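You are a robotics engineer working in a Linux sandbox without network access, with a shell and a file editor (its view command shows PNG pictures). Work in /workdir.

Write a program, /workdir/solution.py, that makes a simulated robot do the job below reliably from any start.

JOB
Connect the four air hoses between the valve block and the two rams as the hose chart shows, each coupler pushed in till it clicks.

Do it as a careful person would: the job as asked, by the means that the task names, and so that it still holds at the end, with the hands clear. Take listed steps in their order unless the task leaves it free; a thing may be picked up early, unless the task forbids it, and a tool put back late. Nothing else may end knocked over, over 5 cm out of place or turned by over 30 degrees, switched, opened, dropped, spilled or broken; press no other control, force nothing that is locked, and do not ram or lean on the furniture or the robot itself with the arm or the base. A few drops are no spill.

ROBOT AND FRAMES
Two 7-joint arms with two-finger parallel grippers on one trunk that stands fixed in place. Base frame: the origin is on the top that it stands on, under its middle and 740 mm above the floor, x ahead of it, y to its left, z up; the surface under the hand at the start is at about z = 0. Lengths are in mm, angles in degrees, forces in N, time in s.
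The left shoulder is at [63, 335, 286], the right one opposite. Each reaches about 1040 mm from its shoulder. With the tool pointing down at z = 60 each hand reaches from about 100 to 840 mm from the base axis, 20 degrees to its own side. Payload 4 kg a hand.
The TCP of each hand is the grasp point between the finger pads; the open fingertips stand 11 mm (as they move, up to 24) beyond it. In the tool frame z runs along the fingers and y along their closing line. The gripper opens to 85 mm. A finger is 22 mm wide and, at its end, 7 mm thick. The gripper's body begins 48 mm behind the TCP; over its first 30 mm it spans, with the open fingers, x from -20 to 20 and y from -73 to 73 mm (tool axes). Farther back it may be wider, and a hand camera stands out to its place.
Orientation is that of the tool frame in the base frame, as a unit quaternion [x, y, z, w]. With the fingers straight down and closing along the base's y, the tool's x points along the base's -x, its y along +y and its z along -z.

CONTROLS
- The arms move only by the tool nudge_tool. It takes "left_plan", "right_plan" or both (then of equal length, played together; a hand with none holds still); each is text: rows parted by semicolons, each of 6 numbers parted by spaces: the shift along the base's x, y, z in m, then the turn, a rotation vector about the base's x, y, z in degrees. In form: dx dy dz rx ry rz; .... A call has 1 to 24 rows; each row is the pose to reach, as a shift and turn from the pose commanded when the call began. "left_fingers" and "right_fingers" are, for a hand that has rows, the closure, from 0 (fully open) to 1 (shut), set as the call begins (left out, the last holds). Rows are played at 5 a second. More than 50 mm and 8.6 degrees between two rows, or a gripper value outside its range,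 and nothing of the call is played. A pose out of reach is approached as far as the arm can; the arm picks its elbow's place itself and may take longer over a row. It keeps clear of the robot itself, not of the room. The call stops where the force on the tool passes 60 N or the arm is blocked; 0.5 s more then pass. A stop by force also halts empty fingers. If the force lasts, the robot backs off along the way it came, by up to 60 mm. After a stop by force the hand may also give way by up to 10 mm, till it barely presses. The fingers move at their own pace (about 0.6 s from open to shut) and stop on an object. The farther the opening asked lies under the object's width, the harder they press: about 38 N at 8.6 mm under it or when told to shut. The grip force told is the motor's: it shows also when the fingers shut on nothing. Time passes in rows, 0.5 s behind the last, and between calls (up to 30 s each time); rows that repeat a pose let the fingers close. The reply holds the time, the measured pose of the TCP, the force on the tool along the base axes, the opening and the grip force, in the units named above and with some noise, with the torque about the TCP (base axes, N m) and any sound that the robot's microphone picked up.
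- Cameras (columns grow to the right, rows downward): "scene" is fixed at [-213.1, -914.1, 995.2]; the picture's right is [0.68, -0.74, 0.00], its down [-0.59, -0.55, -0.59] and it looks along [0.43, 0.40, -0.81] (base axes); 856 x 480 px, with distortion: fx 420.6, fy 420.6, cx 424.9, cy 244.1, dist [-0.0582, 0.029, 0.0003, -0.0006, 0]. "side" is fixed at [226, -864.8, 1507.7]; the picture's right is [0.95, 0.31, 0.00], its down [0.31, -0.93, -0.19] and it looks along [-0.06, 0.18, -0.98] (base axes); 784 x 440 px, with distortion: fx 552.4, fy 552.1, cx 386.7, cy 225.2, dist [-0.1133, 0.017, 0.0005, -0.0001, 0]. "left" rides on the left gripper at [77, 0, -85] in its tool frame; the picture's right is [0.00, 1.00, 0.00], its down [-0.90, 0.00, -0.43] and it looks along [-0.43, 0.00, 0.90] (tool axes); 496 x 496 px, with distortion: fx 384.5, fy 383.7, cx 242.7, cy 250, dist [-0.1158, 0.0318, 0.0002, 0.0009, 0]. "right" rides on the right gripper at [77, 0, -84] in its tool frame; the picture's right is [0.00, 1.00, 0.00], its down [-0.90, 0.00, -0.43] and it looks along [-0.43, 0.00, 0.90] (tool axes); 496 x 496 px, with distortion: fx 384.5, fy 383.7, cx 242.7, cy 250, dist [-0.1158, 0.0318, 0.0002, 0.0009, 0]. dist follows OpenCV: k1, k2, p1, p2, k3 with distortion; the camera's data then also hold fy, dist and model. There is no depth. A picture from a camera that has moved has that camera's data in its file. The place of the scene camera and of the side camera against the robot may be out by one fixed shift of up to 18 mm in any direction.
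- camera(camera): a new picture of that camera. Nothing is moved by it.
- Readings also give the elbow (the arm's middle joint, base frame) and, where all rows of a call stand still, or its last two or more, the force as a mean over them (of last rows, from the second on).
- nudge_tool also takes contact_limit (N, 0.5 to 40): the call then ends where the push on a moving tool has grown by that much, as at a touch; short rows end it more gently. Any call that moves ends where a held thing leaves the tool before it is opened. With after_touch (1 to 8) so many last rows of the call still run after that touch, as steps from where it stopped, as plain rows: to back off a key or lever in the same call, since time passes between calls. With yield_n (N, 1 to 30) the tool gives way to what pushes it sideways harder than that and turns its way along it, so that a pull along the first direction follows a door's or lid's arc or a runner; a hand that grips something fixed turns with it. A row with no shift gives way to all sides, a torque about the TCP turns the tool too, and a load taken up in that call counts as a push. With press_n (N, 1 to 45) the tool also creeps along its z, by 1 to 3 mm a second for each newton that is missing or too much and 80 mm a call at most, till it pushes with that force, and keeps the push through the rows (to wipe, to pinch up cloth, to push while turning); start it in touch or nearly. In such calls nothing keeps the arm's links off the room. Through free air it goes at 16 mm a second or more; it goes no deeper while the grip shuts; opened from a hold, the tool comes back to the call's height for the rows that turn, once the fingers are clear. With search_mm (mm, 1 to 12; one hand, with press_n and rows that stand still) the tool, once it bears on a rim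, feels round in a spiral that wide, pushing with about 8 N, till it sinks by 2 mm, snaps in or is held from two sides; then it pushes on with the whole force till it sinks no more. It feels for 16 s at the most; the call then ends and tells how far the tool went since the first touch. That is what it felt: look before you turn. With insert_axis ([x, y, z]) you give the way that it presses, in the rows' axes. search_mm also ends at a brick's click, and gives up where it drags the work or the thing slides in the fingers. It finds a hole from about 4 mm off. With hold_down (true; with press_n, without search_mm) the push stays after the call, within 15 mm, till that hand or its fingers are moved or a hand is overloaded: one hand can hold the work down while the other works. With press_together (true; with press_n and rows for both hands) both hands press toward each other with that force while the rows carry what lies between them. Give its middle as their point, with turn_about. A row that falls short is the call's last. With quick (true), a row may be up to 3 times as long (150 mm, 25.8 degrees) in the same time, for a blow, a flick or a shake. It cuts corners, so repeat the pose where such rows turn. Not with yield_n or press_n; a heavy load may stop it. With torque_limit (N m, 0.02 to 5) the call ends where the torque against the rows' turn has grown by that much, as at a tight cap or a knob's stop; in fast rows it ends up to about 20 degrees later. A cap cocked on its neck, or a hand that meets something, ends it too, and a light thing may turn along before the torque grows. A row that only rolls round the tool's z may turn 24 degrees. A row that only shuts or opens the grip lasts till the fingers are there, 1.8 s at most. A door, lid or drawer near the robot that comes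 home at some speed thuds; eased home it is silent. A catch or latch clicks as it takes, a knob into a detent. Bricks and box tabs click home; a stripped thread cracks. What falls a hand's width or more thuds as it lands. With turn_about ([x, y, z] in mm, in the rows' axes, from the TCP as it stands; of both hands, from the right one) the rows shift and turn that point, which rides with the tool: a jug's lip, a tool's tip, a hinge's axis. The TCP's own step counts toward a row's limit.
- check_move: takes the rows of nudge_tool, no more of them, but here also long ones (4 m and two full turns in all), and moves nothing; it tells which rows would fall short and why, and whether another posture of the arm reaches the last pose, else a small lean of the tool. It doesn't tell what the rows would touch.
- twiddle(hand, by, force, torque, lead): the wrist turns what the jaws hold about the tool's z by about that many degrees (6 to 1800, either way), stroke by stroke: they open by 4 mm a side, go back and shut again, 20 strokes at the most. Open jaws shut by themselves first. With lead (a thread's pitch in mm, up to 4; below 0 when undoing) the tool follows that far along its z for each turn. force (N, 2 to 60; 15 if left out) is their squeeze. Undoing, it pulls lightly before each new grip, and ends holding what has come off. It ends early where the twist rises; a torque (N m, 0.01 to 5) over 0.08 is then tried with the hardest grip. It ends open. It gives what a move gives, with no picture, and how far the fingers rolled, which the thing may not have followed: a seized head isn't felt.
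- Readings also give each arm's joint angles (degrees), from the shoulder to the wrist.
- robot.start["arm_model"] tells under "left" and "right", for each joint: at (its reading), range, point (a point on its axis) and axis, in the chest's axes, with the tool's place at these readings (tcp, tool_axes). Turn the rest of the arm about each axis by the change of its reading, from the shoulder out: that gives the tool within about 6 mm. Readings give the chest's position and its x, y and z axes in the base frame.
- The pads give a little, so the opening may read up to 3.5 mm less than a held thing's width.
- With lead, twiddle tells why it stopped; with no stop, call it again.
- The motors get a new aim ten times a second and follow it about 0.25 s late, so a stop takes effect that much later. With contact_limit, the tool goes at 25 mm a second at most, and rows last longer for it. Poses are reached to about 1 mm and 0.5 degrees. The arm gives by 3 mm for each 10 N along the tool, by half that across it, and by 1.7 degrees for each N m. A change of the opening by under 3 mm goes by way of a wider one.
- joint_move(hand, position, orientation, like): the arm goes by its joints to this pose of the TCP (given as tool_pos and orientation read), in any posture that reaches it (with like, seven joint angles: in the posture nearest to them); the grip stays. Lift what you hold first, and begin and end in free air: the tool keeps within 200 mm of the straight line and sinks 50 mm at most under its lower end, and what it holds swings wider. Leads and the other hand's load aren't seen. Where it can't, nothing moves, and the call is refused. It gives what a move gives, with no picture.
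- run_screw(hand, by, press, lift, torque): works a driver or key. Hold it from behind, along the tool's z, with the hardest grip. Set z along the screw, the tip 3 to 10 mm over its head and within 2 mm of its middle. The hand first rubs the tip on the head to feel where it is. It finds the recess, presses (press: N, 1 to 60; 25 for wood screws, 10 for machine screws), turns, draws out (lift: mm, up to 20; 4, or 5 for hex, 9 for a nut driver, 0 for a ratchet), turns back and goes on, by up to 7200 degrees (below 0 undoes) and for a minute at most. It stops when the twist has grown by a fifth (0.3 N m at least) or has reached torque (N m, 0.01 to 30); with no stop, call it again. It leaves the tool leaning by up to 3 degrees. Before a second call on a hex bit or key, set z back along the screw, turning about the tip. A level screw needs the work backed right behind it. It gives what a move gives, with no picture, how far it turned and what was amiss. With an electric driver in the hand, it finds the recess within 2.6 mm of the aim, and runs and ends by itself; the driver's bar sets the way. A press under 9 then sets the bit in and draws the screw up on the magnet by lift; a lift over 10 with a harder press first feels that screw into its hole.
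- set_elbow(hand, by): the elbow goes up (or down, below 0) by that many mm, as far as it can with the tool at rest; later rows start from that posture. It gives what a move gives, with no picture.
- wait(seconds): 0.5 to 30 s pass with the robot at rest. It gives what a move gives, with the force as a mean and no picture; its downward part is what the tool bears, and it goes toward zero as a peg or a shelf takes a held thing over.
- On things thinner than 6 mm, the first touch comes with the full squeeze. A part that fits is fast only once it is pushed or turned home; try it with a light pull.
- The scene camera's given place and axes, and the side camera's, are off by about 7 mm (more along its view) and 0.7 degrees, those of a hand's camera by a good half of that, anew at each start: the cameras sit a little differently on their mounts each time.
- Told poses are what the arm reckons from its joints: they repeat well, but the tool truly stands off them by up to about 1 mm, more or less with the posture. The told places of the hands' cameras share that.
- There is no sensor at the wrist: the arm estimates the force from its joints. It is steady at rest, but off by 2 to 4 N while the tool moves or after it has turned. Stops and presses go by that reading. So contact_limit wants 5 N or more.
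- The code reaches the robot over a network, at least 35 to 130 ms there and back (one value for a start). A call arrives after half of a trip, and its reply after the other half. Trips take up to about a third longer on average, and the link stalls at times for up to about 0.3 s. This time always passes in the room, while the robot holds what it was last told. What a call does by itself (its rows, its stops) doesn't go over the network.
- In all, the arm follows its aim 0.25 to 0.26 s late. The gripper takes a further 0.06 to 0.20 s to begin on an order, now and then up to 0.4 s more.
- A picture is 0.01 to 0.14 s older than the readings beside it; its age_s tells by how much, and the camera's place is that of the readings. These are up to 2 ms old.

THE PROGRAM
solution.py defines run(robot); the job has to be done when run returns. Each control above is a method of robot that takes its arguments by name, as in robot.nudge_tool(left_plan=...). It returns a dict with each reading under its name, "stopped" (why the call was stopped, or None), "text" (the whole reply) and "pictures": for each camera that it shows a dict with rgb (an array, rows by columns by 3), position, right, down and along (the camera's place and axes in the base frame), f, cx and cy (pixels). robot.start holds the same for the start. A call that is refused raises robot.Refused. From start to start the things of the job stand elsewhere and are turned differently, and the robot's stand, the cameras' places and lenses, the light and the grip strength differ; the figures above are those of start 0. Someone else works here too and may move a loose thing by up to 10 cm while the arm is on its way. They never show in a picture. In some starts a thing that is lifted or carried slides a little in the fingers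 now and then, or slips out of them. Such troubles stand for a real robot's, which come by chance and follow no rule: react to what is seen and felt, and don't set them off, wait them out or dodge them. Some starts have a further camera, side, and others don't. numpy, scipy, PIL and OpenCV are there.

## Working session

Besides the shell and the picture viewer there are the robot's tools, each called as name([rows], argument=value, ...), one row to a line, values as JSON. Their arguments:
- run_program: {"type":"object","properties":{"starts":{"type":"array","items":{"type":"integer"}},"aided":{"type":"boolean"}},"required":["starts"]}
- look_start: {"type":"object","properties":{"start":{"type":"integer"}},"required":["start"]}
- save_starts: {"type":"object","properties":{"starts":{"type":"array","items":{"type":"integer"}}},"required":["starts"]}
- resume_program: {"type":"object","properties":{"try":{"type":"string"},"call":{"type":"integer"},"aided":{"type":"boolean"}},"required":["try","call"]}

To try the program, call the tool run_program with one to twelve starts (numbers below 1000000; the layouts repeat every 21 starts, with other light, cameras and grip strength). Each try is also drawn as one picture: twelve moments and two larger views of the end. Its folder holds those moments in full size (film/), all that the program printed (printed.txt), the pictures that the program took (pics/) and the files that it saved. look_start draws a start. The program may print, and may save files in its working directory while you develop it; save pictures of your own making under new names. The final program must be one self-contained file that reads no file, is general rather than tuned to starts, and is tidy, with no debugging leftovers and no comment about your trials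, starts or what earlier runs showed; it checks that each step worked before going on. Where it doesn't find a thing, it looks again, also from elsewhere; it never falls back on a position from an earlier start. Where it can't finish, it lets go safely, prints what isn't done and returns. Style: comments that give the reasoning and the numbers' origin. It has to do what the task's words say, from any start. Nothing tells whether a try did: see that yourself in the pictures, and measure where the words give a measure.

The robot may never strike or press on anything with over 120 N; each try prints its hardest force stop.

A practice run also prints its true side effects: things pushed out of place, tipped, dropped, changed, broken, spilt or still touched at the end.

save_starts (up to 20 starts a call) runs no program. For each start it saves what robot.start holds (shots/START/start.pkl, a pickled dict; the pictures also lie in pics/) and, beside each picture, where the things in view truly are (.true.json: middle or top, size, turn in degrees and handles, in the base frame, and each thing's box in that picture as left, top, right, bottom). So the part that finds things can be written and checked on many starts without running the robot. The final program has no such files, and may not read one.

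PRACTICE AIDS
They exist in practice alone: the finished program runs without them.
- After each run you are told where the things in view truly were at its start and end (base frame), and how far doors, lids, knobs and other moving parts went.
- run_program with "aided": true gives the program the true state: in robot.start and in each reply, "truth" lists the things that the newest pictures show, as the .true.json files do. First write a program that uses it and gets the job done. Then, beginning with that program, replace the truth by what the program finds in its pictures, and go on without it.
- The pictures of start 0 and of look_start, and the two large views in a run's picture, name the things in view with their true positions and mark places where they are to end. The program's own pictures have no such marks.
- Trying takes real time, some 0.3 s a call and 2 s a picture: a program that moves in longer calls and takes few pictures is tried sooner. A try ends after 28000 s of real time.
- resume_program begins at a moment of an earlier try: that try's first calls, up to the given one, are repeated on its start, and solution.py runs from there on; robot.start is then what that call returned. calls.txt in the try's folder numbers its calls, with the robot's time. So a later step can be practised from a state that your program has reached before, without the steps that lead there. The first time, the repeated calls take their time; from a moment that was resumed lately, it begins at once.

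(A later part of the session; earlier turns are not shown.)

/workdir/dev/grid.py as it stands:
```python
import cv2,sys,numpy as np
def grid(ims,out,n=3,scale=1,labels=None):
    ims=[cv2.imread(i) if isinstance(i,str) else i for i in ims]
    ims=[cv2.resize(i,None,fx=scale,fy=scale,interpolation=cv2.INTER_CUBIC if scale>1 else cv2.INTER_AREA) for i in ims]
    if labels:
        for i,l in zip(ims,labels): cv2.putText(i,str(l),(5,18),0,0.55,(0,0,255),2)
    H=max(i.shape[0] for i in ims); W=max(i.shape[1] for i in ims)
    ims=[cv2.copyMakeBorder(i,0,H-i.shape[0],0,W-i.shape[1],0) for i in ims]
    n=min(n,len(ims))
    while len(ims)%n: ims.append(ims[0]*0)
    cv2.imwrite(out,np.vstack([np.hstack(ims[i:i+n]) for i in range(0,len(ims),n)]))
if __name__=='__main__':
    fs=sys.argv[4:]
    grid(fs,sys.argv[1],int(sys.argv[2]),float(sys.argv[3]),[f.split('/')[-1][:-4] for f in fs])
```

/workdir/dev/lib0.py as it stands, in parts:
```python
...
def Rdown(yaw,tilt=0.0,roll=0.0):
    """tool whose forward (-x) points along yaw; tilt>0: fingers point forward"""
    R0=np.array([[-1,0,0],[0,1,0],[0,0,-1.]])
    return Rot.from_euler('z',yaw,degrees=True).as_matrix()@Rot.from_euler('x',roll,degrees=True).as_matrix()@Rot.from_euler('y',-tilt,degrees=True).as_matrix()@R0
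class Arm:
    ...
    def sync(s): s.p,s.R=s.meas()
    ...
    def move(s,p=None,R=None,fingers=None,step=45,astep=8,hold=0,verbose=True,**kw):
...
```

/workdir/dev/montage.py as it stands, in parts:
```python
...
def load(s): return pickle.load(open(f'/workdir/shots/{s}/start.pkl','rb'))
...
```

View /workdir/view/a.png

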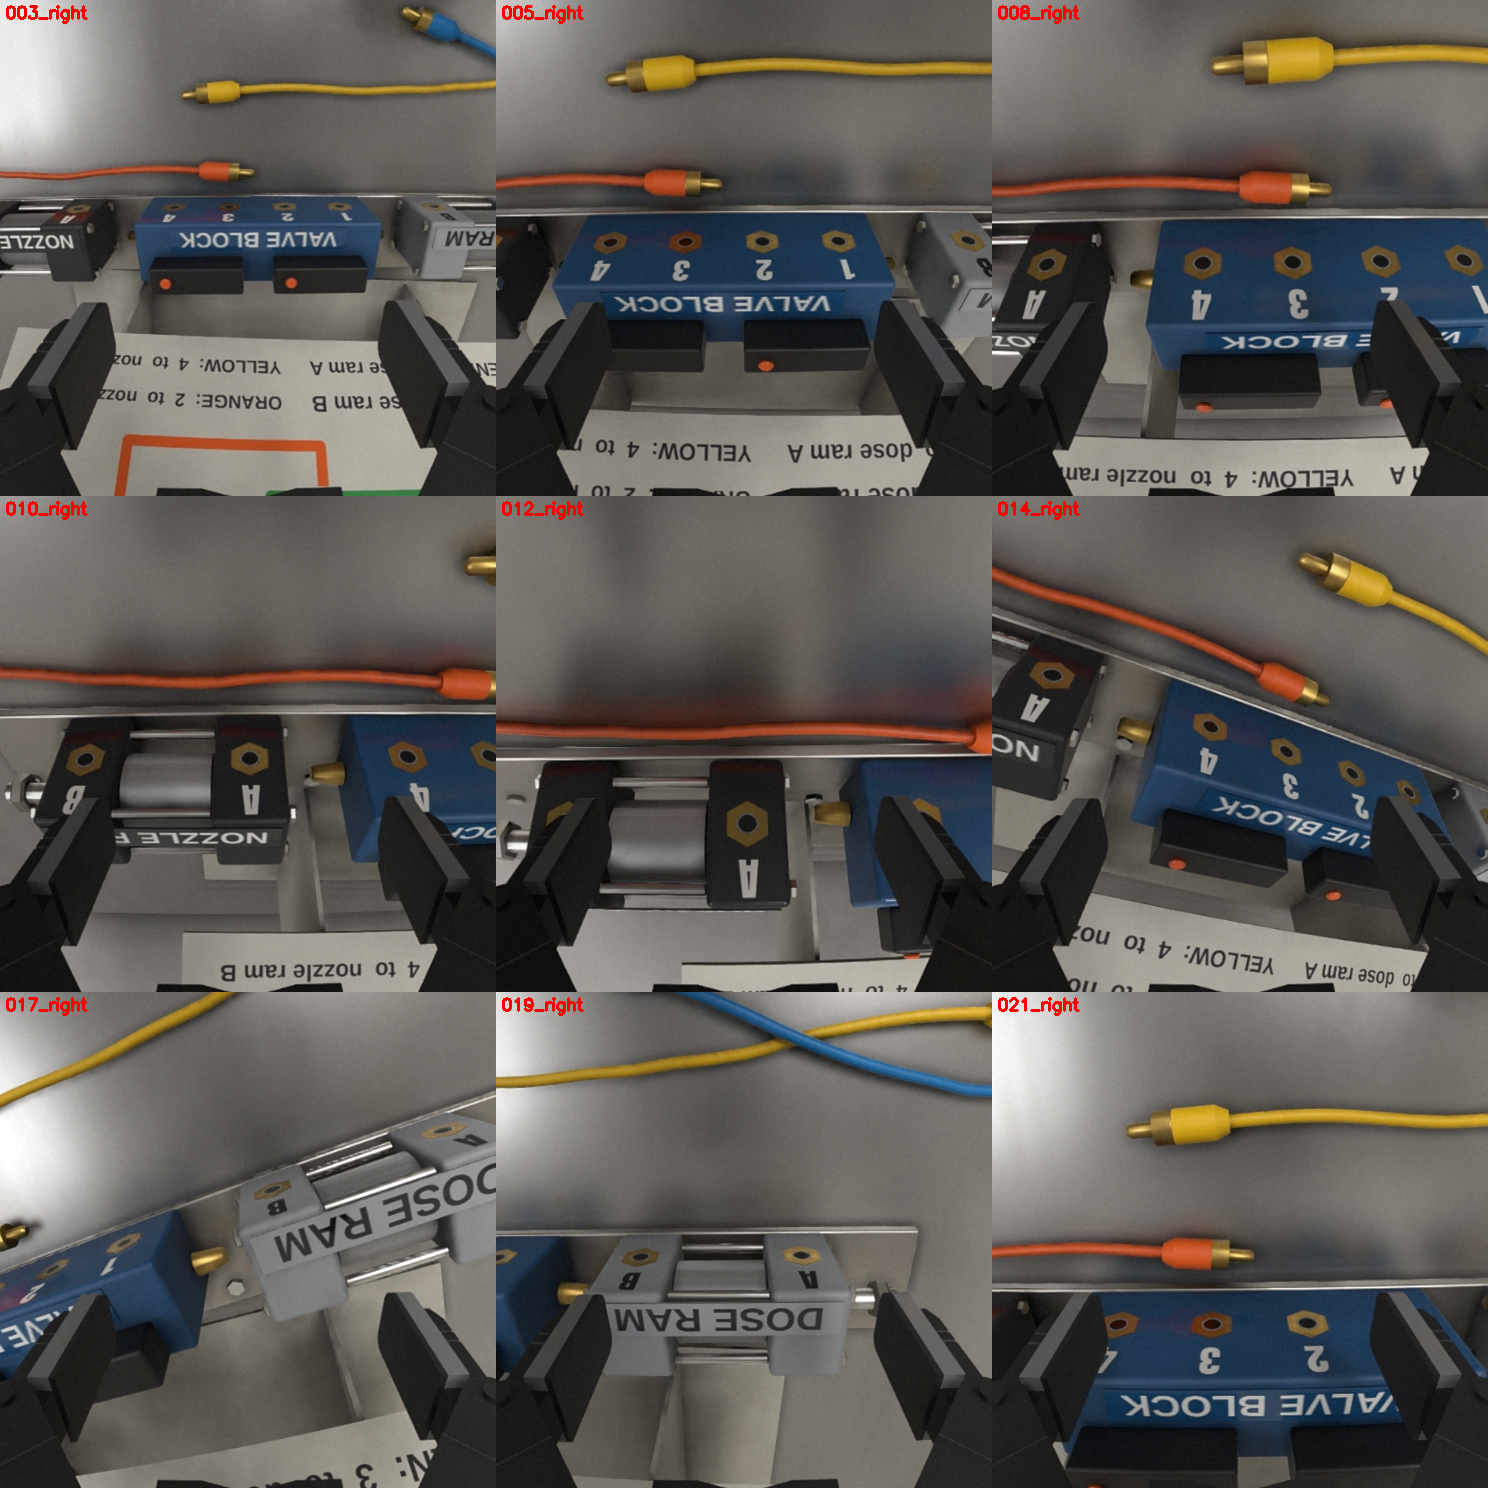

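```bash
cd /workdir; cat runs/003_start0/calls.txt | tr '\n' ';'; cat > dev/camu.py <<'E'
import numpy as np, cv2
class Cam:
    def __init__(s,p):
        s.rgb=p['rgb']; s.C=np.array(p['position'],float)
        A=np.array([p['right'],p['down'],p['along']],float); u,_,vt=np.linalg.svd(A); s.A=u@vt
        s.K=np.array([[p['f'],0,p['cx']],[0,p.get('fy',p['f']),p['cy']],[0,0,1.]]); s.D=np.array(p.get('dist',[0]*5),float)
    def proj(s,P):
        P=np.asarray(P,float); q=(P-s.C)@s.A.T; x=q[...,0]/q[...,2]; y=q[...,1]/q[...,2]; r=x*x+y*y; k1,k2,p1,p2,k3=s.D
        g=1+k1*r+k2*r*r+k3*r**3
        return np.stack([s.K[0,0]*(x*g+2*p1*x*y+p2*(r+2*x*x))+s.K[0,2],s.K[1,1]*(y*g+p1*(r+2*y*y)+2*p2*x*y)+s.K[1,2]],-1)
    def ray(s,uv):
        uv=np.asarray(uv,float); n=cv2.undistortPointsIter(uv.reshape(-1,1,2),s.K,s.D,None,None,(3,30,1e-7)).reshape(-1,2)
        d=np.c_[n,np.ones(len(n))]@s.A; d/=np.linalg.norm(d,axis=1)[:,None]; return d.reshape(uv.shape[:-1]+(3,))
    def onz(s,uv,z):
        d=s.ray(uv); return s.C+d*((z-s.C[2])/d[...,2])[...,None]
def tri(obs):
    A=np.zeros((3,3));b=np.zeros(3)
    for c,uv in obs:
        d=c.ray(uv); M=np.eye(3)-np.outer(d,d); A+=M; b+=M@c.C
    P=np.linalg.solve(A,b); return P,[np.round(c.proj(P)-uv,1) for c,uv in obs]
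E
cat > dev/t1.py <<'E'
import sys; sys.path.insert(0,'/workdir/dev')
from camu import *; import pickle
S=pickle.load(open('/workdir/runs/003_start0/shots.pkl','rb')); C=[Cam(s[0]) for s in S]
def cell(x,y): return (int(y//496)*3+int(x//496),(x%496,y%496))
pts={'4':[(174,207),(610,242),(1203,262),(408,756),(1210,726),(1120,1323)],'3':[(229,206),(686,241),(1292,262),(1285,750),(1211,1323)],
'2':[(284,206),(762,241),(1380,260),(1351,772),(52,1268),(1307,1322)],'1':[(339,206),(838,240),(1464,259),(1408,791),(123,1244)],
'nA':[(1047,262),(250,758),(747,823),(1053,674)],'nB':[(83,758)],'dB':[(969,240),(272,1190),(636,1256)],'dA':[(443,1130),(801,1254)]}
def refine(c,uv):
    g=c.rgb.astype(float).max(2) if 0 else c.rgb.astype(float)[:,:,0]
    u,v=map(int,uv); w=g[v-9:v+10,u-9:u+10]; 
    lo=w[6:13,6:13].min(); ring=np.percentile(w,85); m=(w<(lo*0.6+ring*0.4)).astype(np.uint8)
    n,l=cv2.connectedComponents(m,connectivity=4); k=l[np.unravel_index(np.argmin(w[6:13,6:13]),(7,7))[0]+6,np.unravel_index(np.argmin(w[6:13,6:13]),(7,7))[1]+6]
    yy,xx=np.nonzero(l==k); r=np.array([xx.mean()+u-9,yy.mean()+v-9])
    return r if np.linalg.norm(r-uv)<2.5 else np.array(uv,float)
for k,v in pts.items():
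    obs=[(C[cell(*p)[0]],refine(C[cell(*p)[0]],cell(*p)[1])) for p in v]
    if len(obs)>1: P,e=tri(obs); print(k,P.round(1),e)
    else: print(k,obs[0][0].onz(obs[0][1],32))
from scipy.spatial.transform import Rotation as Rot
for c,(p,(t,R)) in zip(C,S): print((R.T@(c.C-t)).round(2),(c.A@R).round(4).tolist())
E
python3 dev/t1.py; python3 - <<'E'
import cv2,numpy as np
a=cv2.imread('/workdir/runs/003_start0/pics/012_right.png')[270:380,195:305]
b=cv2.imread('/workdir/runs/003_start0/pics/008_right.png')[5:115,200:370]
c=cv2.imread('/workdir/runs/003_start0/pics/008_right.png')[205:315,170:340]
cv2.imwrite('/workdir/view/a.png',cv2.resize(np.hstack([a,b,c]),None,fx=3.5,fy=3.5,interpolation=cv2.INTER_CUBIC))
E
```

```text
1 1.4 s nudge_tool;2 2.5 s nudge_tool;3 2.6 s camera;4 4.1 s nudge_tool;5 4.2 s camera;6 5.7 s nudge_tool;7 5.8 s camera;8 7.1 s nudge_tool;9 7.2 s camera;10 8.5 s nudge_tool;11 8.5 s camera;12 10.1 s nudge_tool;13 10.2 s camera;14 12.7 s nudge_tool;15 12.8 s camera;16 14.1 s nudge_tool;17 14.2 s camera;18 16.0 s nudge_tool;19 16.1 s camera;20 16.2 s check_move;4 [ 316.8 -615.9   35.1] [array([-0.6,  0.4]), array([ 0.6, -1. ]), array([-0.3, -0.8]), array([-0.8,  0.2]), array([1.9, 0.8]), array([-1. ,  0.8])]
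3 [ 316.6 -570.9   34.9] [array([-0.2,  0.6]), array([ 0.2, -0.5]), array([-0.8, -0.7]), array([1. , 0.8]), array([-0.3, -0. ])]
2 [ 316.2 -525.7   35.2] [array([-0.7,  0.6]), array([ 0.1, -0.3]), array([-0.4,  0. ]), array([0.9, 1.2]), array([ 0.6, -2. ]), array([-0.9,  0.4])]
1 [ 316.  -480.3   34.8] [array([-0.6,  0.9]), array([ 0.4, -0.3]), array([-0.5, -0.2]), array([0.5, 0.7]), array([-0.1, -1.5])]
nA [ 317.2 -696.8   35.6] [array([-0.8, -0.8]), array([-0.6,  0.2]), array([-1.2,  0.5]), array([2.6, 1.2])]
nB [ 322.51637866 -783.24038407   32.        ]
dB [ 314.5 -400.8   37.5] [array([0.3, 1.7]), array([-4. ,  0.1]), array([ 3.3, -0.8])]
dA [ 313.3 -316.9   40.2] [array([-0.4, -0.3]), array([0.3, 0.4])]
[ 77.3    0.45 -83.8 ] [[-0.0003, 1.0, -0.0021], [-0.9024, -0.0012, -0.4308], [-0.4308, 0.0018, 0.9024]]
[ 77.28   0.23 -83.95] [[-0.0007, 1.0, -0.0015], [-0.9033, -0.0013, -0.4289], [-0.4289, 0.001, 0.9033]]
[ 77.35   0.68 -84.31] [[-0.0006, 1.0, 0.0005], [-0.9034, -0.0003, -0.4287], [-0.4287, -0.0007, 0.9034]]
[ 77.34   0.   -84.37] [[0.0002, 1.0, -0.0018], [-0.903, -0.0006, -0.4297], [-0.4297, 0.0017, 0.903]]
[ 77.48   0.61 -83.87] [[-0.0001, 1.0, -0.0002], [-0.9022, -0.0002, -0.4313], [-0.4313, 0.0001, 0.9022]]
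[ 77.88   0.11 -83.87] [[0.0006, 1.0, -0.0019], [-0.902, -0.0003, -0.4318], [-0.4318, 0.002, 0.902]]
[ 77.55   0.46 -84.1 ] [[-0.0003, 1.0, -0.0006], [-0.9029, -0.0005, -0.4298], [-0.4298, 0.0004, 0.9029]]
[ 7.72e+01  5.00e-02 -8.39e+01] [[0.0001, 1.0, -0.0013], [-0.9028, -0.0005, -0.4301], [-0.4301, 0.0012, 0.9028]]
[ 77.87   0.16 -83.94] [[0.0012, 1.0, -0.0009], [-0.9022, 0.0007, -0.4313], [-0.4313, 0.0013, 0.9022]]
```

View /workdir/view/a.png

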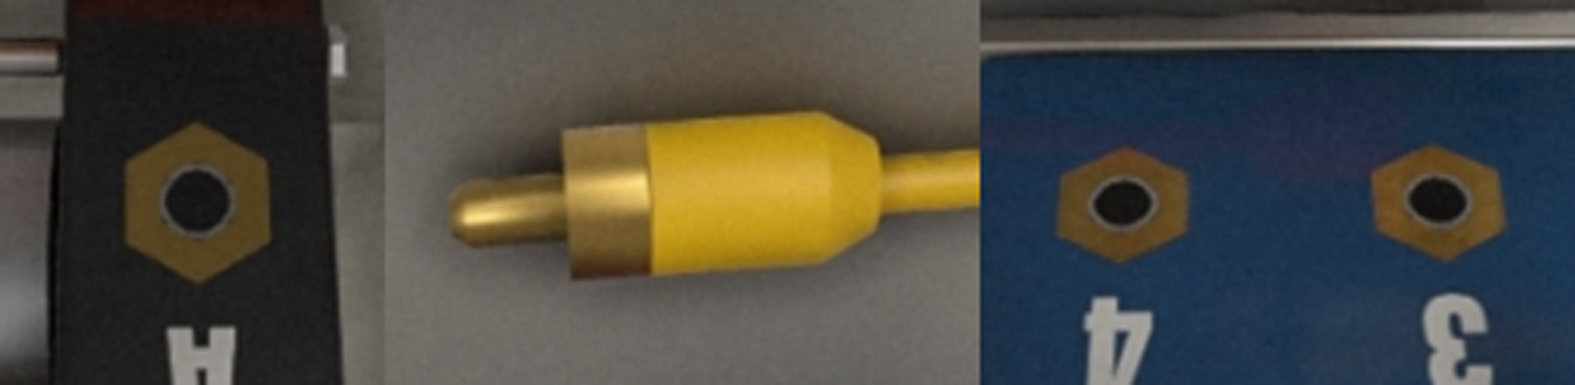

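```bash
cd /workdir; cat > dev/kin.py <<'E'
import numpy as np
from scipy.spatial.transform import Rotation as Rot
def skew(a): return np.array([[0,-a[2],a[1]],[a[2],0,-a[0]],[-a[1],a[0],0]])
class Kin:
    def __init__(s,start,hand):
        m=start['arm_model'][hand]; A=np.array(start['chest axes']).T; o=np.array(start['chest position'])
        s.q0=np.array(m['at']); s.lim=np.array(m['range']); s.P=np.array(m['point'])@A.T+o
        s.A=np.array(m['axis'])@A.T; s.A/=np.linalg.norm(s.A,axis=1)[:,None]
        s.t=A@np.array(m['tcp'])+o; s.R=A@np.array(m['tool_axes']).T
        s.K=[skew(a) for a in s.A]; s.K2=[k@k for k in s.K]
    def fk(s,q):
        R=np.eye(3); t=np.zeros(3); P=np.empty((7,3)); A=np.empty((7,3)); d=np.radians(q-s.q0)
        for i in range(7):
            P[i]=R@s.P[i]+t; A[i]=R@s.A[i]
            Ri=np.eye(3)+np.sin(d[i])*s.K[i]+(1-np.cos(d[i]))*s.K2[i]
            t=t+R@(s.P[i]-Ri@s.P[i]); R=R@Ri
        return R@s.t+t,R@s.R,P,A
    def ik(s,p,R,q,it=40,pull=0.0):
        q=np.array(q,float)
        for k in range(it):
            t,Rq,P,A=s.fk(q)
            e=np.r_[(p-t)/300,Rot.from_matrix(R@Rq.T).as_rotvec()]
            if np.linalg.norm(e)<1e-4: return q,True
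            J=np.vstack([np.cross(A,t-P).T/300,A.T])
            dq=J.T@np.linalg.solve(J@J.T+1e-4*np.eye(6),e); dq*=min(1,0.3/np.abs(dq).max())
            q=np.clip(q+np.degrees(dq),s.lim[:,0],s.lim[:,1])
        return q,False
E
python3 - <<'E'
import sys; sys.path.insert(0,'/workdir/dev')
from kin import *; from montage import load
np.set_printoptions(precision=1,suppress=True,linewidth=150)
d=load(0)
for h in ('left','right'):
    k=Kin(d,h); t,R,P,A=k.fk(np.zeros(7)); print(h,t); print(R.round(3)); print(np.c_[P,A*100])
k=Kin(d,'right')
print(k.fk(np.array([-17.7, 24.3, 37.7, 127.9, -25.9, 35.3, -105.7]))[0], k.fk(np.array([-106.9, 45.1, -24.1, 120.9, -56.7, 27.9, -37.2]))[0])
print(k.fk(np.array([-17.7, 24.3, 37.7, 127.9, -25.9+180, -35.3, -105.7+180]))[0])
E
cat > solution.py <<'E'
import sys; sys.path.insert(0,'/workdir/dev')
from lib0 import *
def run(robot):
    a=Arm(robot,'right')
    a.move([250,-600,300])
    q=np.array(a.last['right_joint angles']); q[4]=165; q[5]*=-1; q[6]+=180; q[2]+=20
    t=time.time()
    r=robot.joint_move(hand='right',position=[250,-600,250],orientation=list(Rot.from_matrix(Rdown(0)).as_quat()),like=list(q)); a.last=r; a.sync()
    print(time.time()-t, r['text'])
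    for p,yaw in [((233,-587,120),-87),((130,-920,100),-80),((270,-700,100),0),((280,-480,100),0),((290,-400,80),0),((300,-317,80),0),((200,-201,160),60),((229,-57,100),92),((290,-400,120),0),((233,-587,120),-87)]:
        a.move(p,Rdown(yaw),hold=1); print(a.last['right_elbow'])
E
```

```text
left [  60.2  328.6 1330.3]
[[-1. -0. -0.]
 [ 0. -1.  0.]
 [-0.  0.  1.]]
[[  60.3  329.9  157.4    0.     0.  -100. ]
 [  60.4  335.3  285.7    0.   100.     0. ]
 [  60.3  341.6  496.1    0.     0.   100. ]
 [  60.3  335.2  706.5    0.   100.     0. ]
 [  60.4  328.9  915.    -0.     0.   100. ]
 [  60.3  328.7 1020.8    0.   100.    -0. ]
 [  60.3  328.6 1188.3   -0.     0.   100. ]]
right [  59.9 -328.8 1330.3]
[[-1. -0. -0.]
 [ 0. -1. -0.]
 [-0. -0.  1.]]
[[  60.1 -330.1  157.4    0.     0.   100. ]
 [  60.1 -335.5  285.7    0.   100.     0. ]
 [  60.1 -341.9  496.1    0.     0.  -100. ]
 [  60.1 -335.5  706.5    0.   100.    -0. ]
 [  60.1 -329.2  914.9    0.    -0.  -100. ]
 [  60.1 -329.  1020.8    0.1  100.    -0. ]
 [  60.  -328.8 1188.3    0.     0.  -100. ]]
[ 280.2 -560.9   99.9] [ 260.6 -700.9   60.6]
[ 279.4 -561.    99.8]
```

run_program(starts=[0])

```text
start 0: the program crashed; ended at 2 s after 2 calls; force stops 0; side effects: none; picture: runs/004_start0/film.png
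truly, at the start (base frame, mm): blue air hose middle [224.0, -239.0, 7.0]; blue coupler middle [229.0, -57.0, 8.0], turned 2.0 degrees; blue coupler middle [179.0, -415.0, 8.0], turned 176.0 degrees; orange air hose middle [292.0, -769.0, 4.0]; orange coupler middle [299.0, -575.0, 8.0], turned -3.0 degrees; orange coupler middle [272.0, -961.0, 8.0], turned 175.0 degrees; green air hose middle [89.0, -711.0, 4.0]; green coupler middle [35.0, -504.0, 8.0], turned 14.0 degrees; green coupler middle [130.0, -920.0, 8.0], turned -168.0 degrees; yellow air hose middle [222.0, -393.0, 4.0]; yellow coupler middle [200.0, -201.0, 8.0], turned 4.0 degrees; yellow coupler middle [233.0, -587.0, 8.0], turned -177.0 degrees; hose chart middle [499.0, -531.0, 183.0], turned -93.0 degrees; star cookie middle [435.0, 75.0, 14.0], turned -60.0 degrees; star cookie middle [325.0, 60.0, 14.0], turned 9.0 degrees; star cookie middle [430.0, 215.0, 14.0], turned -37.0 degrees
truly, at the end (base frame, mm): blue air hose middle [224.0, -239.0, 7.0]; blue coupler middle [229.0, -57.0, 8.0], turned 2.0 degrees; blue coupler middle [179.0, -415.0, 8.0], turned 176.0 degrees; orange air hose middle [292.0, -769.0, 4.0]; orange coupler middle [299.0, -575.0, 8.0], turned -3.0 degrees; orange coupler middle [272.0, -961.0, 8.0], turned 175.0 degrees; green air hose middle [89.0, -711.0, 4.0]; green coupler middle [35.0, -504.0, 8.0], turned 14.0 degrees; green coupler middle [130.0, -920.0, 8.0], turned -168.0 degrees; yellow air hose middle [222.0, -393.0, 4.0]; yellow coupler middle [200.0, -201.0, 8.0], turned 4.0 degrees; yellow coupler middle [233.0, -587.0, 8.0], turned -177.0 degrees; hose chart middle [499.0, -531.0, 183.0], turned -93.0 degrees; star cookie middle [435.0, 75.0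, 14.0], turned -60.0 degrees; star cookie middle [325.0, 60.0, 14.0], turned 9.0 degrees; star cookie middle [430.0, 215.0, 14.0], turned -37.0 degrees
t=1.5 real=1.6 rows=4 pos=[ 250.1 -599.9  299.6] err=[ 0.1  0.1 -0.4] aerr=[ 0.11 -0.23  0.  ] F=[0.4, -1.4, 0.3] M=[0.39, 0.03, 0.05] w=85.1 g=0.1 q=[-29.6, 3.8, 27.7, 104.4, -2.2, 72.1, -122.0] stopped=None pics=[]
Traceback (most recent call last):
  File "solution.py", line 8, in run
    r=robot.joint_move(hand='right',position=[250,-600,250],orientation=list(Rot.from_matrix(Rdown(0)).as_quat()),like=list(q)); a.last=r; a.sync()
Refused: it found no way there; nothing moved
```

```bash
cd /workdir; cat > solution.py <<'E'
import sys; sys.path.insert(0,'/workdir/dev')
from lib0 import *
np.set_printoptions(precision=2,suppress=True,linewidth=200)
def run(robot):
    a=Arm(robot,'right')
    def shot(c='right'):
        r=robot.camera(camera=c); print('   truth',[(t['name'],t['centre'],t['yaw'],t['tilt']) for t in r['truth'] if t['name']=='blue coupler'])
    def snd(): print('   ',[l for l in a.last['text'].split('\n') if not l.startswith(('left_','right_','chest','time','right joints'))])
    a.move([280,-480,300])
    d=np.array([np.cos(np.radians(92)),np.sin(np.radians(92)),0])
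    g=np.array([229,-57,0.])-d*6.5
    a.move([280,-300,250],Rdown(45))
    a.move(g+[0,0,100],Rdown(92),fingers=0.55,hold=1); shot()
    a.move(g+[0,0,26],step=20,hold=2); shot()
    a.move(fingers=1,hold=4); shot()
    a.move(g+[0,0,90],step=20,hold=2); shot()
    a.move([290,-300,110],Rdown(45),step=30)
    a.move([265,-480,75],Rdown(0.5),step=30,hold=2); shot(); shot('scene')
    a.move([275,-480.3,53],step=10,hold=3); shot()
    for i in range(12):
        a.move(a.p+[2.5,0,0],step=2,hold=2); snd()
        if i in (3,5,7,11): shot()
        if abs(a.last['right_contact_force'][0])>40: break
    shot()
E
```

```text
(no output)
```

run_program(starts=[0], aided=true)

```text
start 0: the program ran to its end; ended at 35 s after 33 calls; force stops 0; side effects: air blue hose a is still touched; picture: runs/005_start0/film.png
truly, at the start (base frame, mm): blue air hose middle [224.0, -239.0, 7.0]; blue coupler middle [229.0, -57.0, 8.0], turned 2.0 degrees; blue coupler middle [179.0, -415.0, 8.0], turned 176.0 degrees; orange air hose middle [292.0, -769.0, 4.0]; orange coupler middle [299.0, -575.0, 8.0], turned -3.0 degrees; orange coupler middle [272.0, -961.0, 8.0], turned 175.0 degrees; green air hose middle [89.0, -711.0, 4.0]; green coupler middle [35.0, -504.0, 8.0], turned 14.0 degrees; green coupler middle [130.0, -920.0, 8.0], turned -168.0 degrees; yellow air hose middle [222.0, -393.0, 4.0]; yellow coupler middle [200.0, -201.0, 8.0], turned 4.0 degrees; yellow coupler middle [233.0, -587.0, 8.0], turned -177.0 degrees; hose chart middle [499.0, -531.0, 183.0], turned -93.0 degrees; star cookie middle [435.0, 75.0, 14.0], turned -60.0 degrees; star cookie middle [325.0, 60.0, 14.0], turned 9.0 degrees; star cookie middle [430.0, 215.0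, 14.0], turned -37.0 degrees
truly, at the end (base frame, mm): blue air hose middle [143.0, -552.0, 14.0]; blue coupler middle [296.0, -479.0, 34.0], turned -92.0 degrees; blue coupler middle [69.0, -702.0, 8.0], turned -172.0 degrees; orange air hose middle [292.0, -769.0, 4.0]; orange coupler middle [299.0, -575.0, 8.0], turned -3.0 degrees; orange coupler middle [272.0, -961.0, 8.0], turned 175.0 degrees; green air hose middle [68.0, -718.0, 4.0]; green coupler middle [35.0, -507.0, 8.0], turned 0.0 degrees; green coupler middle [130.0, -922.0, 8.0], turned -156.0 degrees; yellow air hose middle [222.0, -394.0, 4.0]; yellow coupler middle [201.0, -201.0, 8.0], turned 15.0 degrees; yellow coupler middle [234.0, -587.0, 8.0], turned 172.0 degrees; hose chart middle [499.0, -531.0, 183.0], turned -93.0 degrees; star cookie middle [435.0, 75.0, 14.0], turned -60.0 degrees; star cookie middle [325.0, 60.0, 14.0], turned 9.0 degrees; star cookie middle [430.0, 215.0, 14.0], turned -37.0 degrees
.9 q=[-22.0, 26.2, 15.7, 138.5, -23.8, 17.6, -120.5] stopped=None pics=[]
    []
   truth [('blue coupler', [293.0, -480.0, 35.0], -85.0, 91), ('blue coupler', [69.0, -702.0, 8.0], -172.0, 90)]
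t=24.9 real=1.9 rows=4 pos=[ 287.8 -479.7   52.7] err=[ 0.3  0.6 -0.3] aerr=[ 0.12 -0.11 -0.04] F=[1.0, -1.9, -1.9] M=[0.21, -0.05, -0.05] w=15.7 g=36.6 q=[-21.6, 26.2, 15.9, 138.2, -23.8, 17.9, -120.8] stopped=None pics=[]
    []
t=26.3 real=2.3 rows=4 pos=[ 289.3 -480.    52.9] err=[-0.7  0.3 -0.1] aerr=[ 0.23  0.   -0.04] F=[-1.6, -1.3, -0.5] M=[0.19, 0.18, -0.06] w=15.7 g=37.7 q=[-21.2, 26.4, 16.2, 137.8, -23.7, 18.3, -121.2] stopped=None pics=[]
    []
   truth [('blue coupler', [296.0, -480.0, 35.0], -86.0, 91), ('blue coupler', [69.0, -702.0, 8.0], -172.0, 90)]
t=27.7 real=2.3 rows=4 pos=[ 289.4 -480.    52.8] err=[-3.1  0.3 -0.2] aerr=[ 0.34  0.35 -0.04] F=[-7.0, -2.0, 1.8] M=[0.28, 0.04, 0.03] w=15.7 g=37.8 q=[-20.8, 26.5, 16.5, 137.6, -23.6, 18.7, -121.5] stopped=None pics=[]
    []
t=29.0 real=3.2 rows=4 pos=[ 289.5 -479.7   52.7] err=[-5.5  0.6 -0.3] aerr=[ 0.34  0.46 -0.27] F=[-10.7, -3.1, 3.0] M=[0.21, 0.17, -0.02] w=15.7 g=37.9 q=[-20.3, 26.7, 16.9, 137.4, -23.5, 19.0, -121.9] stopped=None pics=[]
    []
   truth [('blue coupler', [296.0, -480.0, 35.0], -89.0, 90), ('blue coupler', [69.0, -702.0, 8.0], -172.0, 90)]
t=30.4 real=2.6 rows=4 pos=[ 289.7 -479.3   52.6] err=[-7.8  1.  -0.4] aerr=[ 0.34  0.8  -0.5 ] F=[-16.3, -4.4, 4.2] M=[0.24, 0.35, -0.28] w=15.7 g=37.6 q=[-19.7, 26.8, 17.4, 137.2, -23.3, 19.4, -122.4] stopped=None pics=[]
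    []
t=31.8 real=2.8 rows=4 pos=[ 289.8 -479.2   52.5] err=[-10.2   1.1  -0.5] aerr=[ 0.34  1.15 -0.5 ] F=[-19.6, -4.9, 3.8] M=[0.36, 0.3, -0.26] w=15.7 g=37.8 q=[-19.3, 27.0, 17.8, 136.9, -23.0, 20.0, -122.8] stopped=None pics=[]
    []
t=33.2 real=1.8 rows=4 pos=[ 290.  -478.9   52.5] err=[-12.5   1.4  -0.5] aerr=[ 0.45  1.49 -0.73] F=[-24.5, -5.7, 4.6] M=[0.17, 0.25, -0.18] w=15.7 g=37.6 q=[-18.8, 27.1, 18.3, 136.6, -22.9, 20.4, -123.3] stopped=None pics=[]
    []
t=34.5 real=2.6 rows=4 pos=[ 290.2 -478.8   51.8] err=[-14.8   1.5  -1.2] aerr=[ 0.57  1.72 -0.73] F=[-28.2, -5.5, 4.6] M=[0.34, 0.48, -0.24] w=15.7 g=37.6 q=[-18.5, 27.3, 18.5, 136.4, -22.8, 20.7, -123.5] stopped=None pics=[]
    []
   truth [('blue coupler', [296.0, -479.0, 34.0], -92.0, 90), ('blue coupler', [69.0, -702.0, 8.0], -172.0, 90)]
   truth [('blue coupler', [296.0, -479.0, 34.0], -92.0, 90), ('blue coupler', [69.0, -702.0, 8.0], -172.0, 90)]
```

```bash
cd /workdir; cut -c1-260 runs/005_start0/printed.txt | head -22; python3 dev/grid.py view/a.png 3 1 $(ls runs/005_start0/pics/*right.png | tail -n +2 | sed -n '1,6p;8p;9p;11p')
```

```text
t=1.6 real=2.0 rows=4 pos=[ 279.8 -479.9  299.7] err=[-0.2  0.1 -0.3] aerr=[-0.    0.    0.11] F=[0.2, -2.2, 0.2] M=[0.43, 0.0, 0.09] w=85.1 g=0.1 q=[-14.6, -5.4, 18.2, 112.9, 1.7, 72.1, -147.7] stopped=None pics=[]
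t=3.5 real=2.3 rows=6 pos=[ 279.5 -299.5  250.4] err=[-0.5  0.5  0.4] aerr=[-0.11 -0.04  0.13] F=[1.0, -4.2, -1.8] M=[0.75, 0.12, 0.01] w=85.1 g=0.0 q=[3.4, -7.9, -3.7, 124.9, -0.5, 62.9, -141.7] stopped=None pics=[]
t=5.6 real=2.6 rows=8 pos=[229.3 -63.   99.7] err=[ 0.1  0.5 -0.3] aerr=[-0.32 -0.17 -0.06] F=[2.3, -2.6, -4.3] M=[0.37, 0.3, 0.21] w=38.4 g=0.1 q=[41.9, 23.0, -20.1, 126.7, 14.8, 32.6, -161.1] stopped=None pics=[]
   truth [('blue coupler', [229.0, -57.0, 8.0], 2.0, 90), ('blue coupler', [179.0, -415.0, 8.0], 176.0, 88)]
t=7.5 real=1.5 rows=6 pos=[229.9 -64.   26. ] err=[ 0.7 -0.5  0. ] aerr=[-0.24 -0.09 -0.06] F=[1.4, -0.7, -1.5] M=[0.2, 0.27, 0.36] w=38.4 g=0.1 q=[54.7, 33.3, -3.6, 130.9, 7.9, 16.1, -153.4] stopped=None pics=[]
   truth [('blue coupler', [229.0, -57.0, 8.0], 2.0, 90), ('blue coupler', [179.0, -415.0, 8.0], 176.0, 88)]
t=9.5 real=5.4 rows=5 pos=[229.9 -64.   26. ] err=[ 0.7 -0.5  0. ] aerr=[-0.24 -0.09 -0.06] F=[0.9, -0.2, -1.4] M=[0.0, 0.07, 0.41] w=15.7 g=37.6 q=[54.7, 33.3, -3.6, 130.9, 7.9, 16.1, -153.4] stopped=None pics=[]
   truth [('blue coupler', [230.0, -57.0, 8.0], 4.0, 90), ('blue coupler', [187.0, -418.0, 8.0], 174.0, 88)]
t=11.3 real=3.6 rows=6 pos=[229.4 -63.9  89.9] err=[ 0.2 -0.4 -0.1] aerr=[-0.24 -0.09 -0.06] F=[2.2, -1.4, -2.3] M=[0.24, 0.25, 0.14] w=15.7 g=37.8 q=[52.9, 23.0, -5.8, 127.9, 5.1, 29.3, -150.8] stopped=None pics=[]
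   truth [('blue coupler', [229.0, -57.0, 72.0], 4.0, 90), ('blue coupler', [191.0, -412.0, 8.0], 168.0, 90)]
t=13.7 real=5.6 rows=9 pos=[ 290.2 -300.6  109.8] err=[ 0.2 -0.6 -0.2] aerr=[ 0.04 -0.11 -0.08] F=[0.2, -0.3, -2.7] M=[-0.03, -0.23, 0.2] w=15.7 g=37.7 q=[17.2, 11.6, 12.0, 140.9, -5.1, 27.7, -136.0] stopped=None pics=[]
t=16.1 real=7.9 rows=9 pos=[ 265.4 -480.2   74.6] err=[ 0.4 -0.2 -0.4] aerr=[-0.23  0.11 -0.04] F=[0.2, -1.0, 0.7] M=[0.37, 0.12, -0.01] w=15.7 g=37.8 q=[-20.2, 20.9, 20.1, 140.2, -19.2, 21.0, -122.5] stopped=None pics=[]
   truth [('blue coupler', [272.0, -480.0, 57.0], -87.0, 90), ('blue coupler', [69.0, -701.0, 8.0], -171.0, 90)]
   truth [('blue coupler', [272.0, -480.0, 57.0], -87.0, 90), ('blue coupler', [69.0, -701.0, 8.0], -171.0, 90)]
t=18.0 real=4.8 rows=6 pos=[ 275.  -480.3   52.7] err=[ 0.   0.  -0.3] aerr=[ 0.12 -0.11 -0.04] F=[0.6, -0.4, 0.1] M=[-0.01, 0.16, -0.16] w=15.7 g=38.2 q=[-23.9, 25.6, 15.0, 140.0, -23.8, 16.5, -119.2] stopped=None pics=[]
   truth [('blue coupler', [282.0, -480.0, 35.0], -85.0, 91), ('blue coupler', [69.0, -701.0, 8.0], -171.0, 90)]
t=19.4 real=3.8 rows=4 pos=[ 277.5 -480.    52.6] err=[ 0.   0.3 -0.4] aerr=[ 0.12 -0.11 -0.04] F=[-0.4, -0.9, -0.2] M=[0.09, 0.12, 0.02] w=15.7 g=37.6 q=[-23.3, 25.8, 15.2, 139.6, -23.8, 16.8, -119.6] stopped=None pics=[]
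    []
t=20.8 real=2.6 rows=4 pos=[ 280.2 -480.4   52.5] err=[ 0.2 -0.1 -0.5] aerr=[ 0.12 -0.11 -0.04] F=[-1.2, -1.7, -0.7] M=[0.16, -0.09, 0.0] w=15.7 g=38.1 q=[-23.0, 25.9, 15.3, 139.2, -23.8, 17.1, -119.8] stopped=None pics=[]
    []
t=22.1 real=3.3 rows=4 pos=[ 282.4 -480.4   52.6] err=[-0.1 -0.1 -0.4] aerr=[ 0.12 -0.11 -0.04] F=[-0.2, -1.9, -0.9] M=[0.23, -0.19, 0.03] w=15.7 g=38.1 q=[-22.6, 26.0, 15.5, 138.9, -23.8, 17.3, -120.1] stopped=None pics=[]
    []
```

View /workdir/view/a.png

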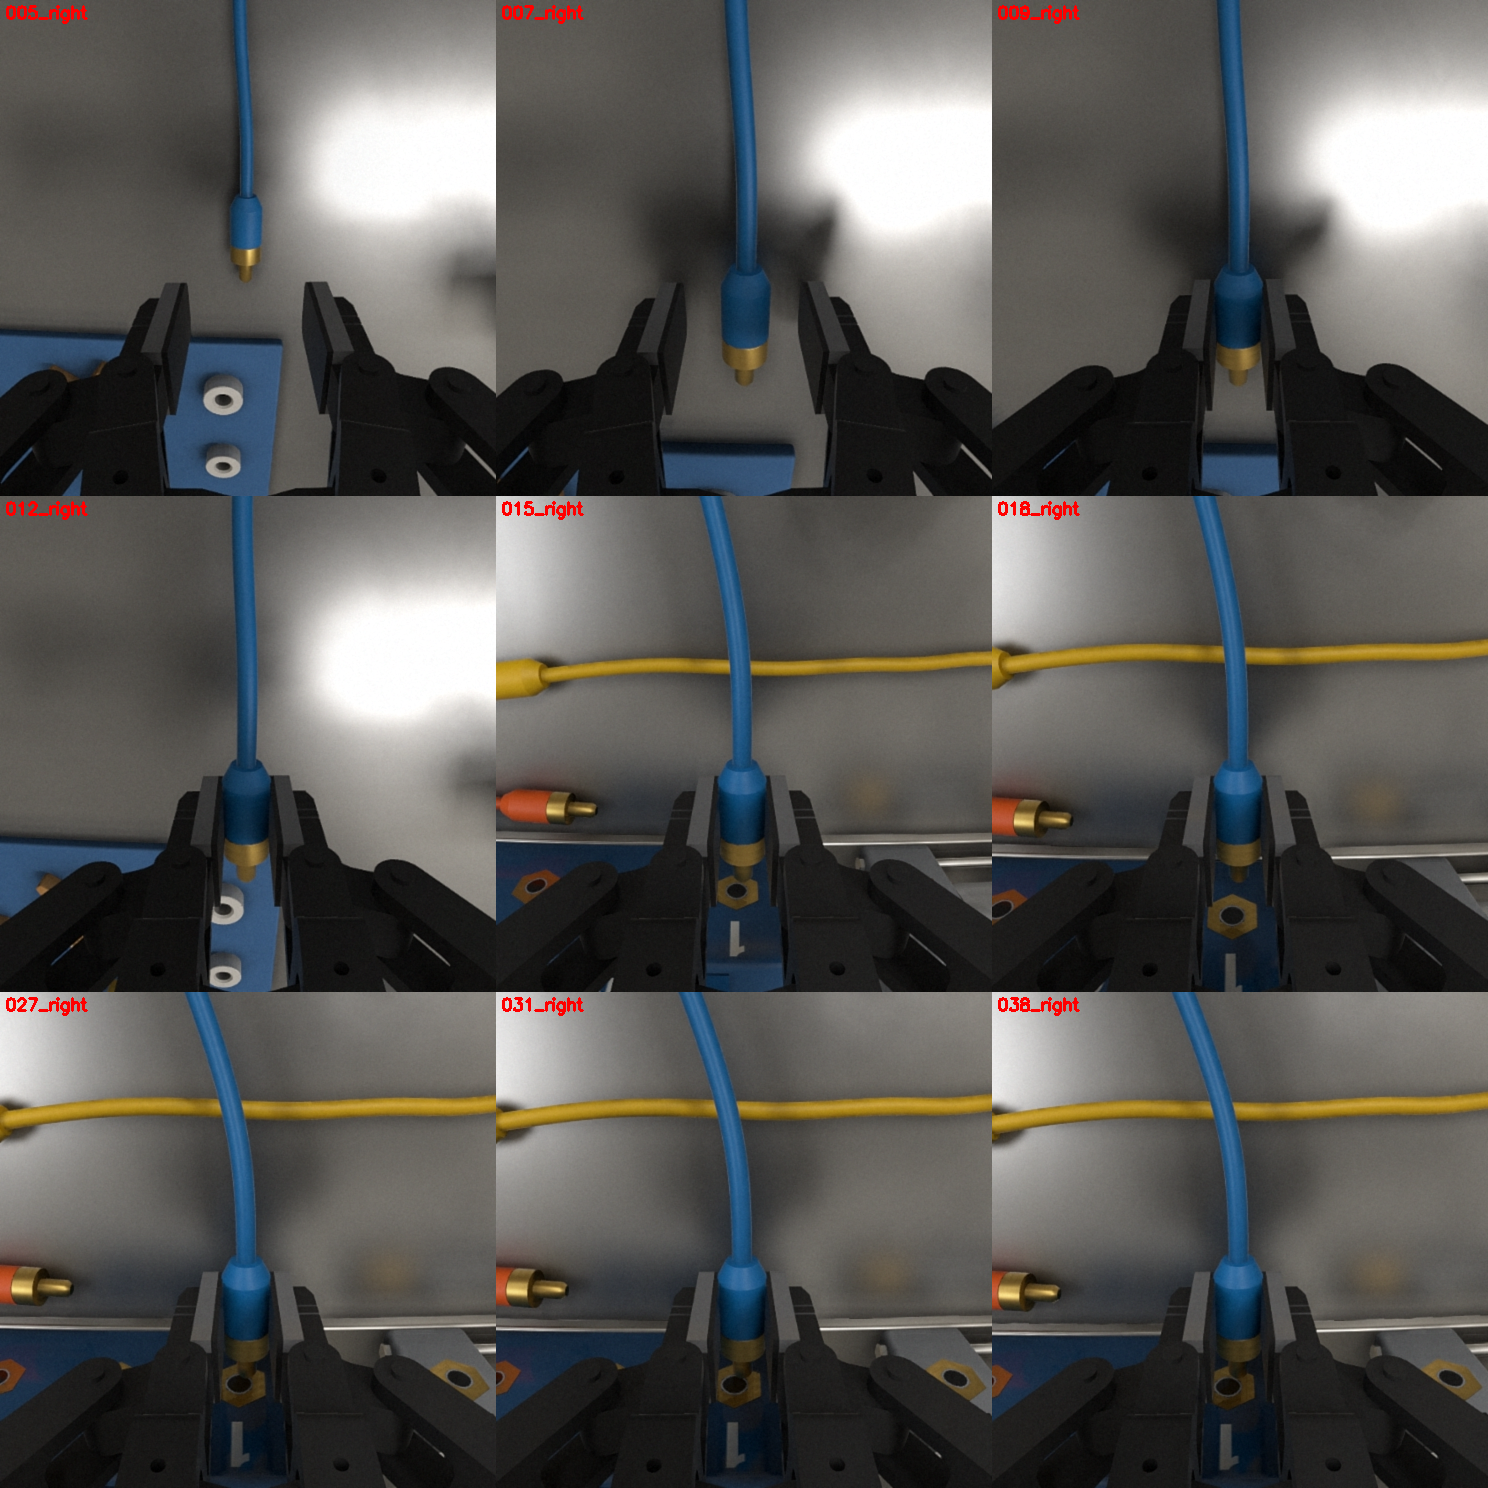

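```bash
cd /workdir; sed -n 10,18p runs/005_start0/calls.txt; cat >> dev/lib0.py <<'E'
def extra(r): return [l for l in r['text'].split('\n') if not l.startswith(('left_','right_','chest','time','right joints','left joints'))]
E
cat > solution.py <<'E'
import sys; sys.path.insert(0,'/workdir/dev')
from lib0 import *
np.set_printoptions(precision=2,suppress=True,linewidth=200)
def run(robot):
    a=Arm(robot,'right')
    def shot(c='right'):
        r=robot.camera(camera=c); print('   truth',[(t['centre'],t['yaw'],t['tilt']) for t in r['truth'] if t['name']=='blue coupler'][:1])
    def mv(*x,**k):
        L=a.move(*x,verbose=False,**k); print(L['time'],L['right_tool_pos'],a.p,L['right_contact_force'],L['stopped'],extra(L))
    print(a.p)
    mv([285,-482.5,56.3],Rdown(0.5),step=5,hold=2); shot()
    for i in range(12):
        mv(a.p+[2.5,0,0],step=2,hold=2)
        if i in (1,3,7,11): shot()
        if abs(a.last['right_contact_force'][0])>40: break
    print([k for k in a.last if not k.startswith(('left','right'))])
    mv(a.p+[-15,0,0],step=3,hold=2); shot()
    mv(a.p+[-6,0,0],step=3,hold=2); shot()
E
```

```text
10 11.4 s camera
11 13.7 s nudge_tool
12 16.1 s nudge_tool
13 16.2 s camera
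14 16.2 s camera
15 18.0 s nudge_tool
16 18.1 s camera
17 19.4 s nudge_tool
18 20.8 s nudge_tool
```

resume_program(try="005_start0", call=15, aided=true)

```text
start 0: the program ran to its end; ended at 40 s after 22 calls; force stops 0; side effects: air blue hose a is still touched; picture: runs/006_start0/film.png
truly, at the start (base frame, mm): blue air hose middle [224.0, -239.0, 7.0]; blue coupler middle [229.0, -57.0, 8.0], turned 2.0 degrees; blue coupler middle [179.0, -415.0, 8.0], turned 176.0 degrees; orange air hose middle [292.0, -769.0, 4.0]; orange coupler middle [299.0, -575.0, 8.0], turned -3.0 degrees; orange coupler middle [272.0, -961.0, 8.0], turned 175.0 degrees; green air hose middle [89.0, -711.0, 4.0]; green coupler middle [35.0, -504.0, 8.0], turned 14.0 degrees; green coupler middle [130.0, -920.0, 8.0], turned -168.0 degrees; yellow air hose middle [222.0, -393.0, 4.0]; yellow coupler middle [200.0, -201.0, 8.0], turned 4.0 degrees; yellow coupler middle [233.0, -587.0, 8.0], turned -177.0 degrees; hose chart middle [499.0, -531.0, 183.0], turned -93.0 degrees; star cookie middle [435.0, 75.0, 14.0], turned -60.0 degrees; star cookie middle [325.0, 60.0, 14.0], turned 9.0 degrees; star cookie middle [430.0, 215.0, 14.0], turned -37.0 degrees
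truly, at the end (base frame, mm): blue air hose middle [152.0, -557.0, 15.0]; blue coupler middle [307.0, -483.0, 39.0], turned -76.0 degrees; blue coupler middle [69.0, -703.0, 8.0], turned -172.0 degrees; orange air hose middle [292.0, -769.0, 4.0]; orange coupler middle [299.0, -575.0, 8.0], turned -3.0 degrees; orange coupler middle [272.0, -961.0, 8.0], turned 175.0 degrees; green air hose middle [68.0, -718.0, 4.0]; green coupler middle [35.0, -507.0, 8.0], turned 1.0 degrees; green coupler middle [130.0, -922.0, 8.0], turned -156.0 degrees; yellow air hose middle [222.0, -394.0, 4.0]; yellow coupler middle [201.0, -201.0, 8.0], turned 15.0 degrees; yellow coupler middle [234.0, -587.0, 8.0], turned 172.0 degrees; hose chart middle [499.0, -531.0, 183.0], turned -93.0 degrees; star cookie middle [435.0, 75.0, 14.0], turned -60.0 degrees; star cookie middle [325.0, 60.0, 14.0], turned 9.0 degrees; star cookie middle [430.0, 215.0, 14.0], turned -37.0 degrees
[ 274.9 -480.3   52.9]
19.5 [285.4, -482.5, 56.8] [ 285.  -482.5   56.3] [-0.9, -0.8, -0.4] None []
   truth [([292.0, -483.0, 39.0], -87.0, 90)]
21.0 [287.8, -482.7, 56.7] [ 287.5 -482.5   56.3] [-1.1, -1.3, -0.8] None []
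22.3 [290.5, -482.6, 56.5] [ 290.  -482.5   56.3] [-0.4, -1.0, -1.4] None []
   truth [([297.0, -483.0, 39.0], -87.0, 90)]
23.8 [292.2, -482.6, 57.1] [ 292.5 -482.5   56.3] [-1.8, -1.3, 0.8] None []
25.1 [293.9, -482.6, 57.2] [ 295.  -482.5   56.3] [-3.9, -2.4, 1.9] None []
   truth [([301.0, -483.0, 39.0], -80.0, 91)]
26.5 [296.2, -482.4, 57.1] [ 297.5 -482.5   56.3] [-4.8, -2.6, 2.8] None []
27.9 [296.9, -482.4, 57.4] [ 300.  -482.5   56.3] [-7.9, -3.4, 3.9] None []
29.2 [297.7, -482.3, 57.5] [ 302.5 -482.5   56.3] [-10.6, -3.5, 5.0] None []
30.6 [301.3, -482.4, 57.5] [ 305.  -482.5   56.3] [-10.3, -3.6, 5.0] None ['heard: snap']
   truth [([308.0, -483.0, 40.0], -82.0, 91)]
32.0 [302.5, -482.3, 57.5] [ 307.5 -482.5   56.3] [-13.2, -3.9, 6.2] None []
33.4 [302.6, -482.2, 57.6] [ 310.  -482.5   56.3] [-17.4, -6.1, 6.6] None []
34.8 [302.7, -482.1, 57.7] [ 312.5 -482.5   56.3] [-22.7, -7.7, 7.6] None []
36.1 [302.8, -482.1, 57.8] [ 315.  -482.5   56.3] [-26.2, -7.1, 9.1] None []
   truth [([309.0, -483.0, 40.0], -89.0, 90)]
['stopped', 'text', 'time', 'chest position', 'chest axes', 'truth', 'pictures']
38.1 [302.2, -482.4, 57.2] [ 300.  -482.5   56.3] [1.8, -1.8, 0.9] None []
   truth [([309.0, -483.0, 39.0], -79.0, 92)]
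39.6 [299.9, -482.7, 57.1] [ 294.  -482.5   56.3] [10.3, -0.4, -0.5] None []
   truth [([307.0, -483.0, 39.0], -76.0, 92)]
```

```bash
cd /workdir; python3 - <<'E'
import sys,glob,cv2; sys.path.insert(0,'dev')
from grid import grid
fs=sorted(glob.glob('runs/006_start0/pics/*right.png'))[-7:]
grid([cv2.imread(f)[200:470,170:320] for f in fs],'view/a.png',7,1.6,[f[-13:-10] for f in fs])
E
ls runs/006_start0/film
```

```text
00_0s.png
01_6s.png
02_6s.png
03_11s.png
04_18s.png
05_18s.png
06_24s.png
07_24s.png
08_29s.png
09_35s.png
10_35s.png
11_40s.png
```

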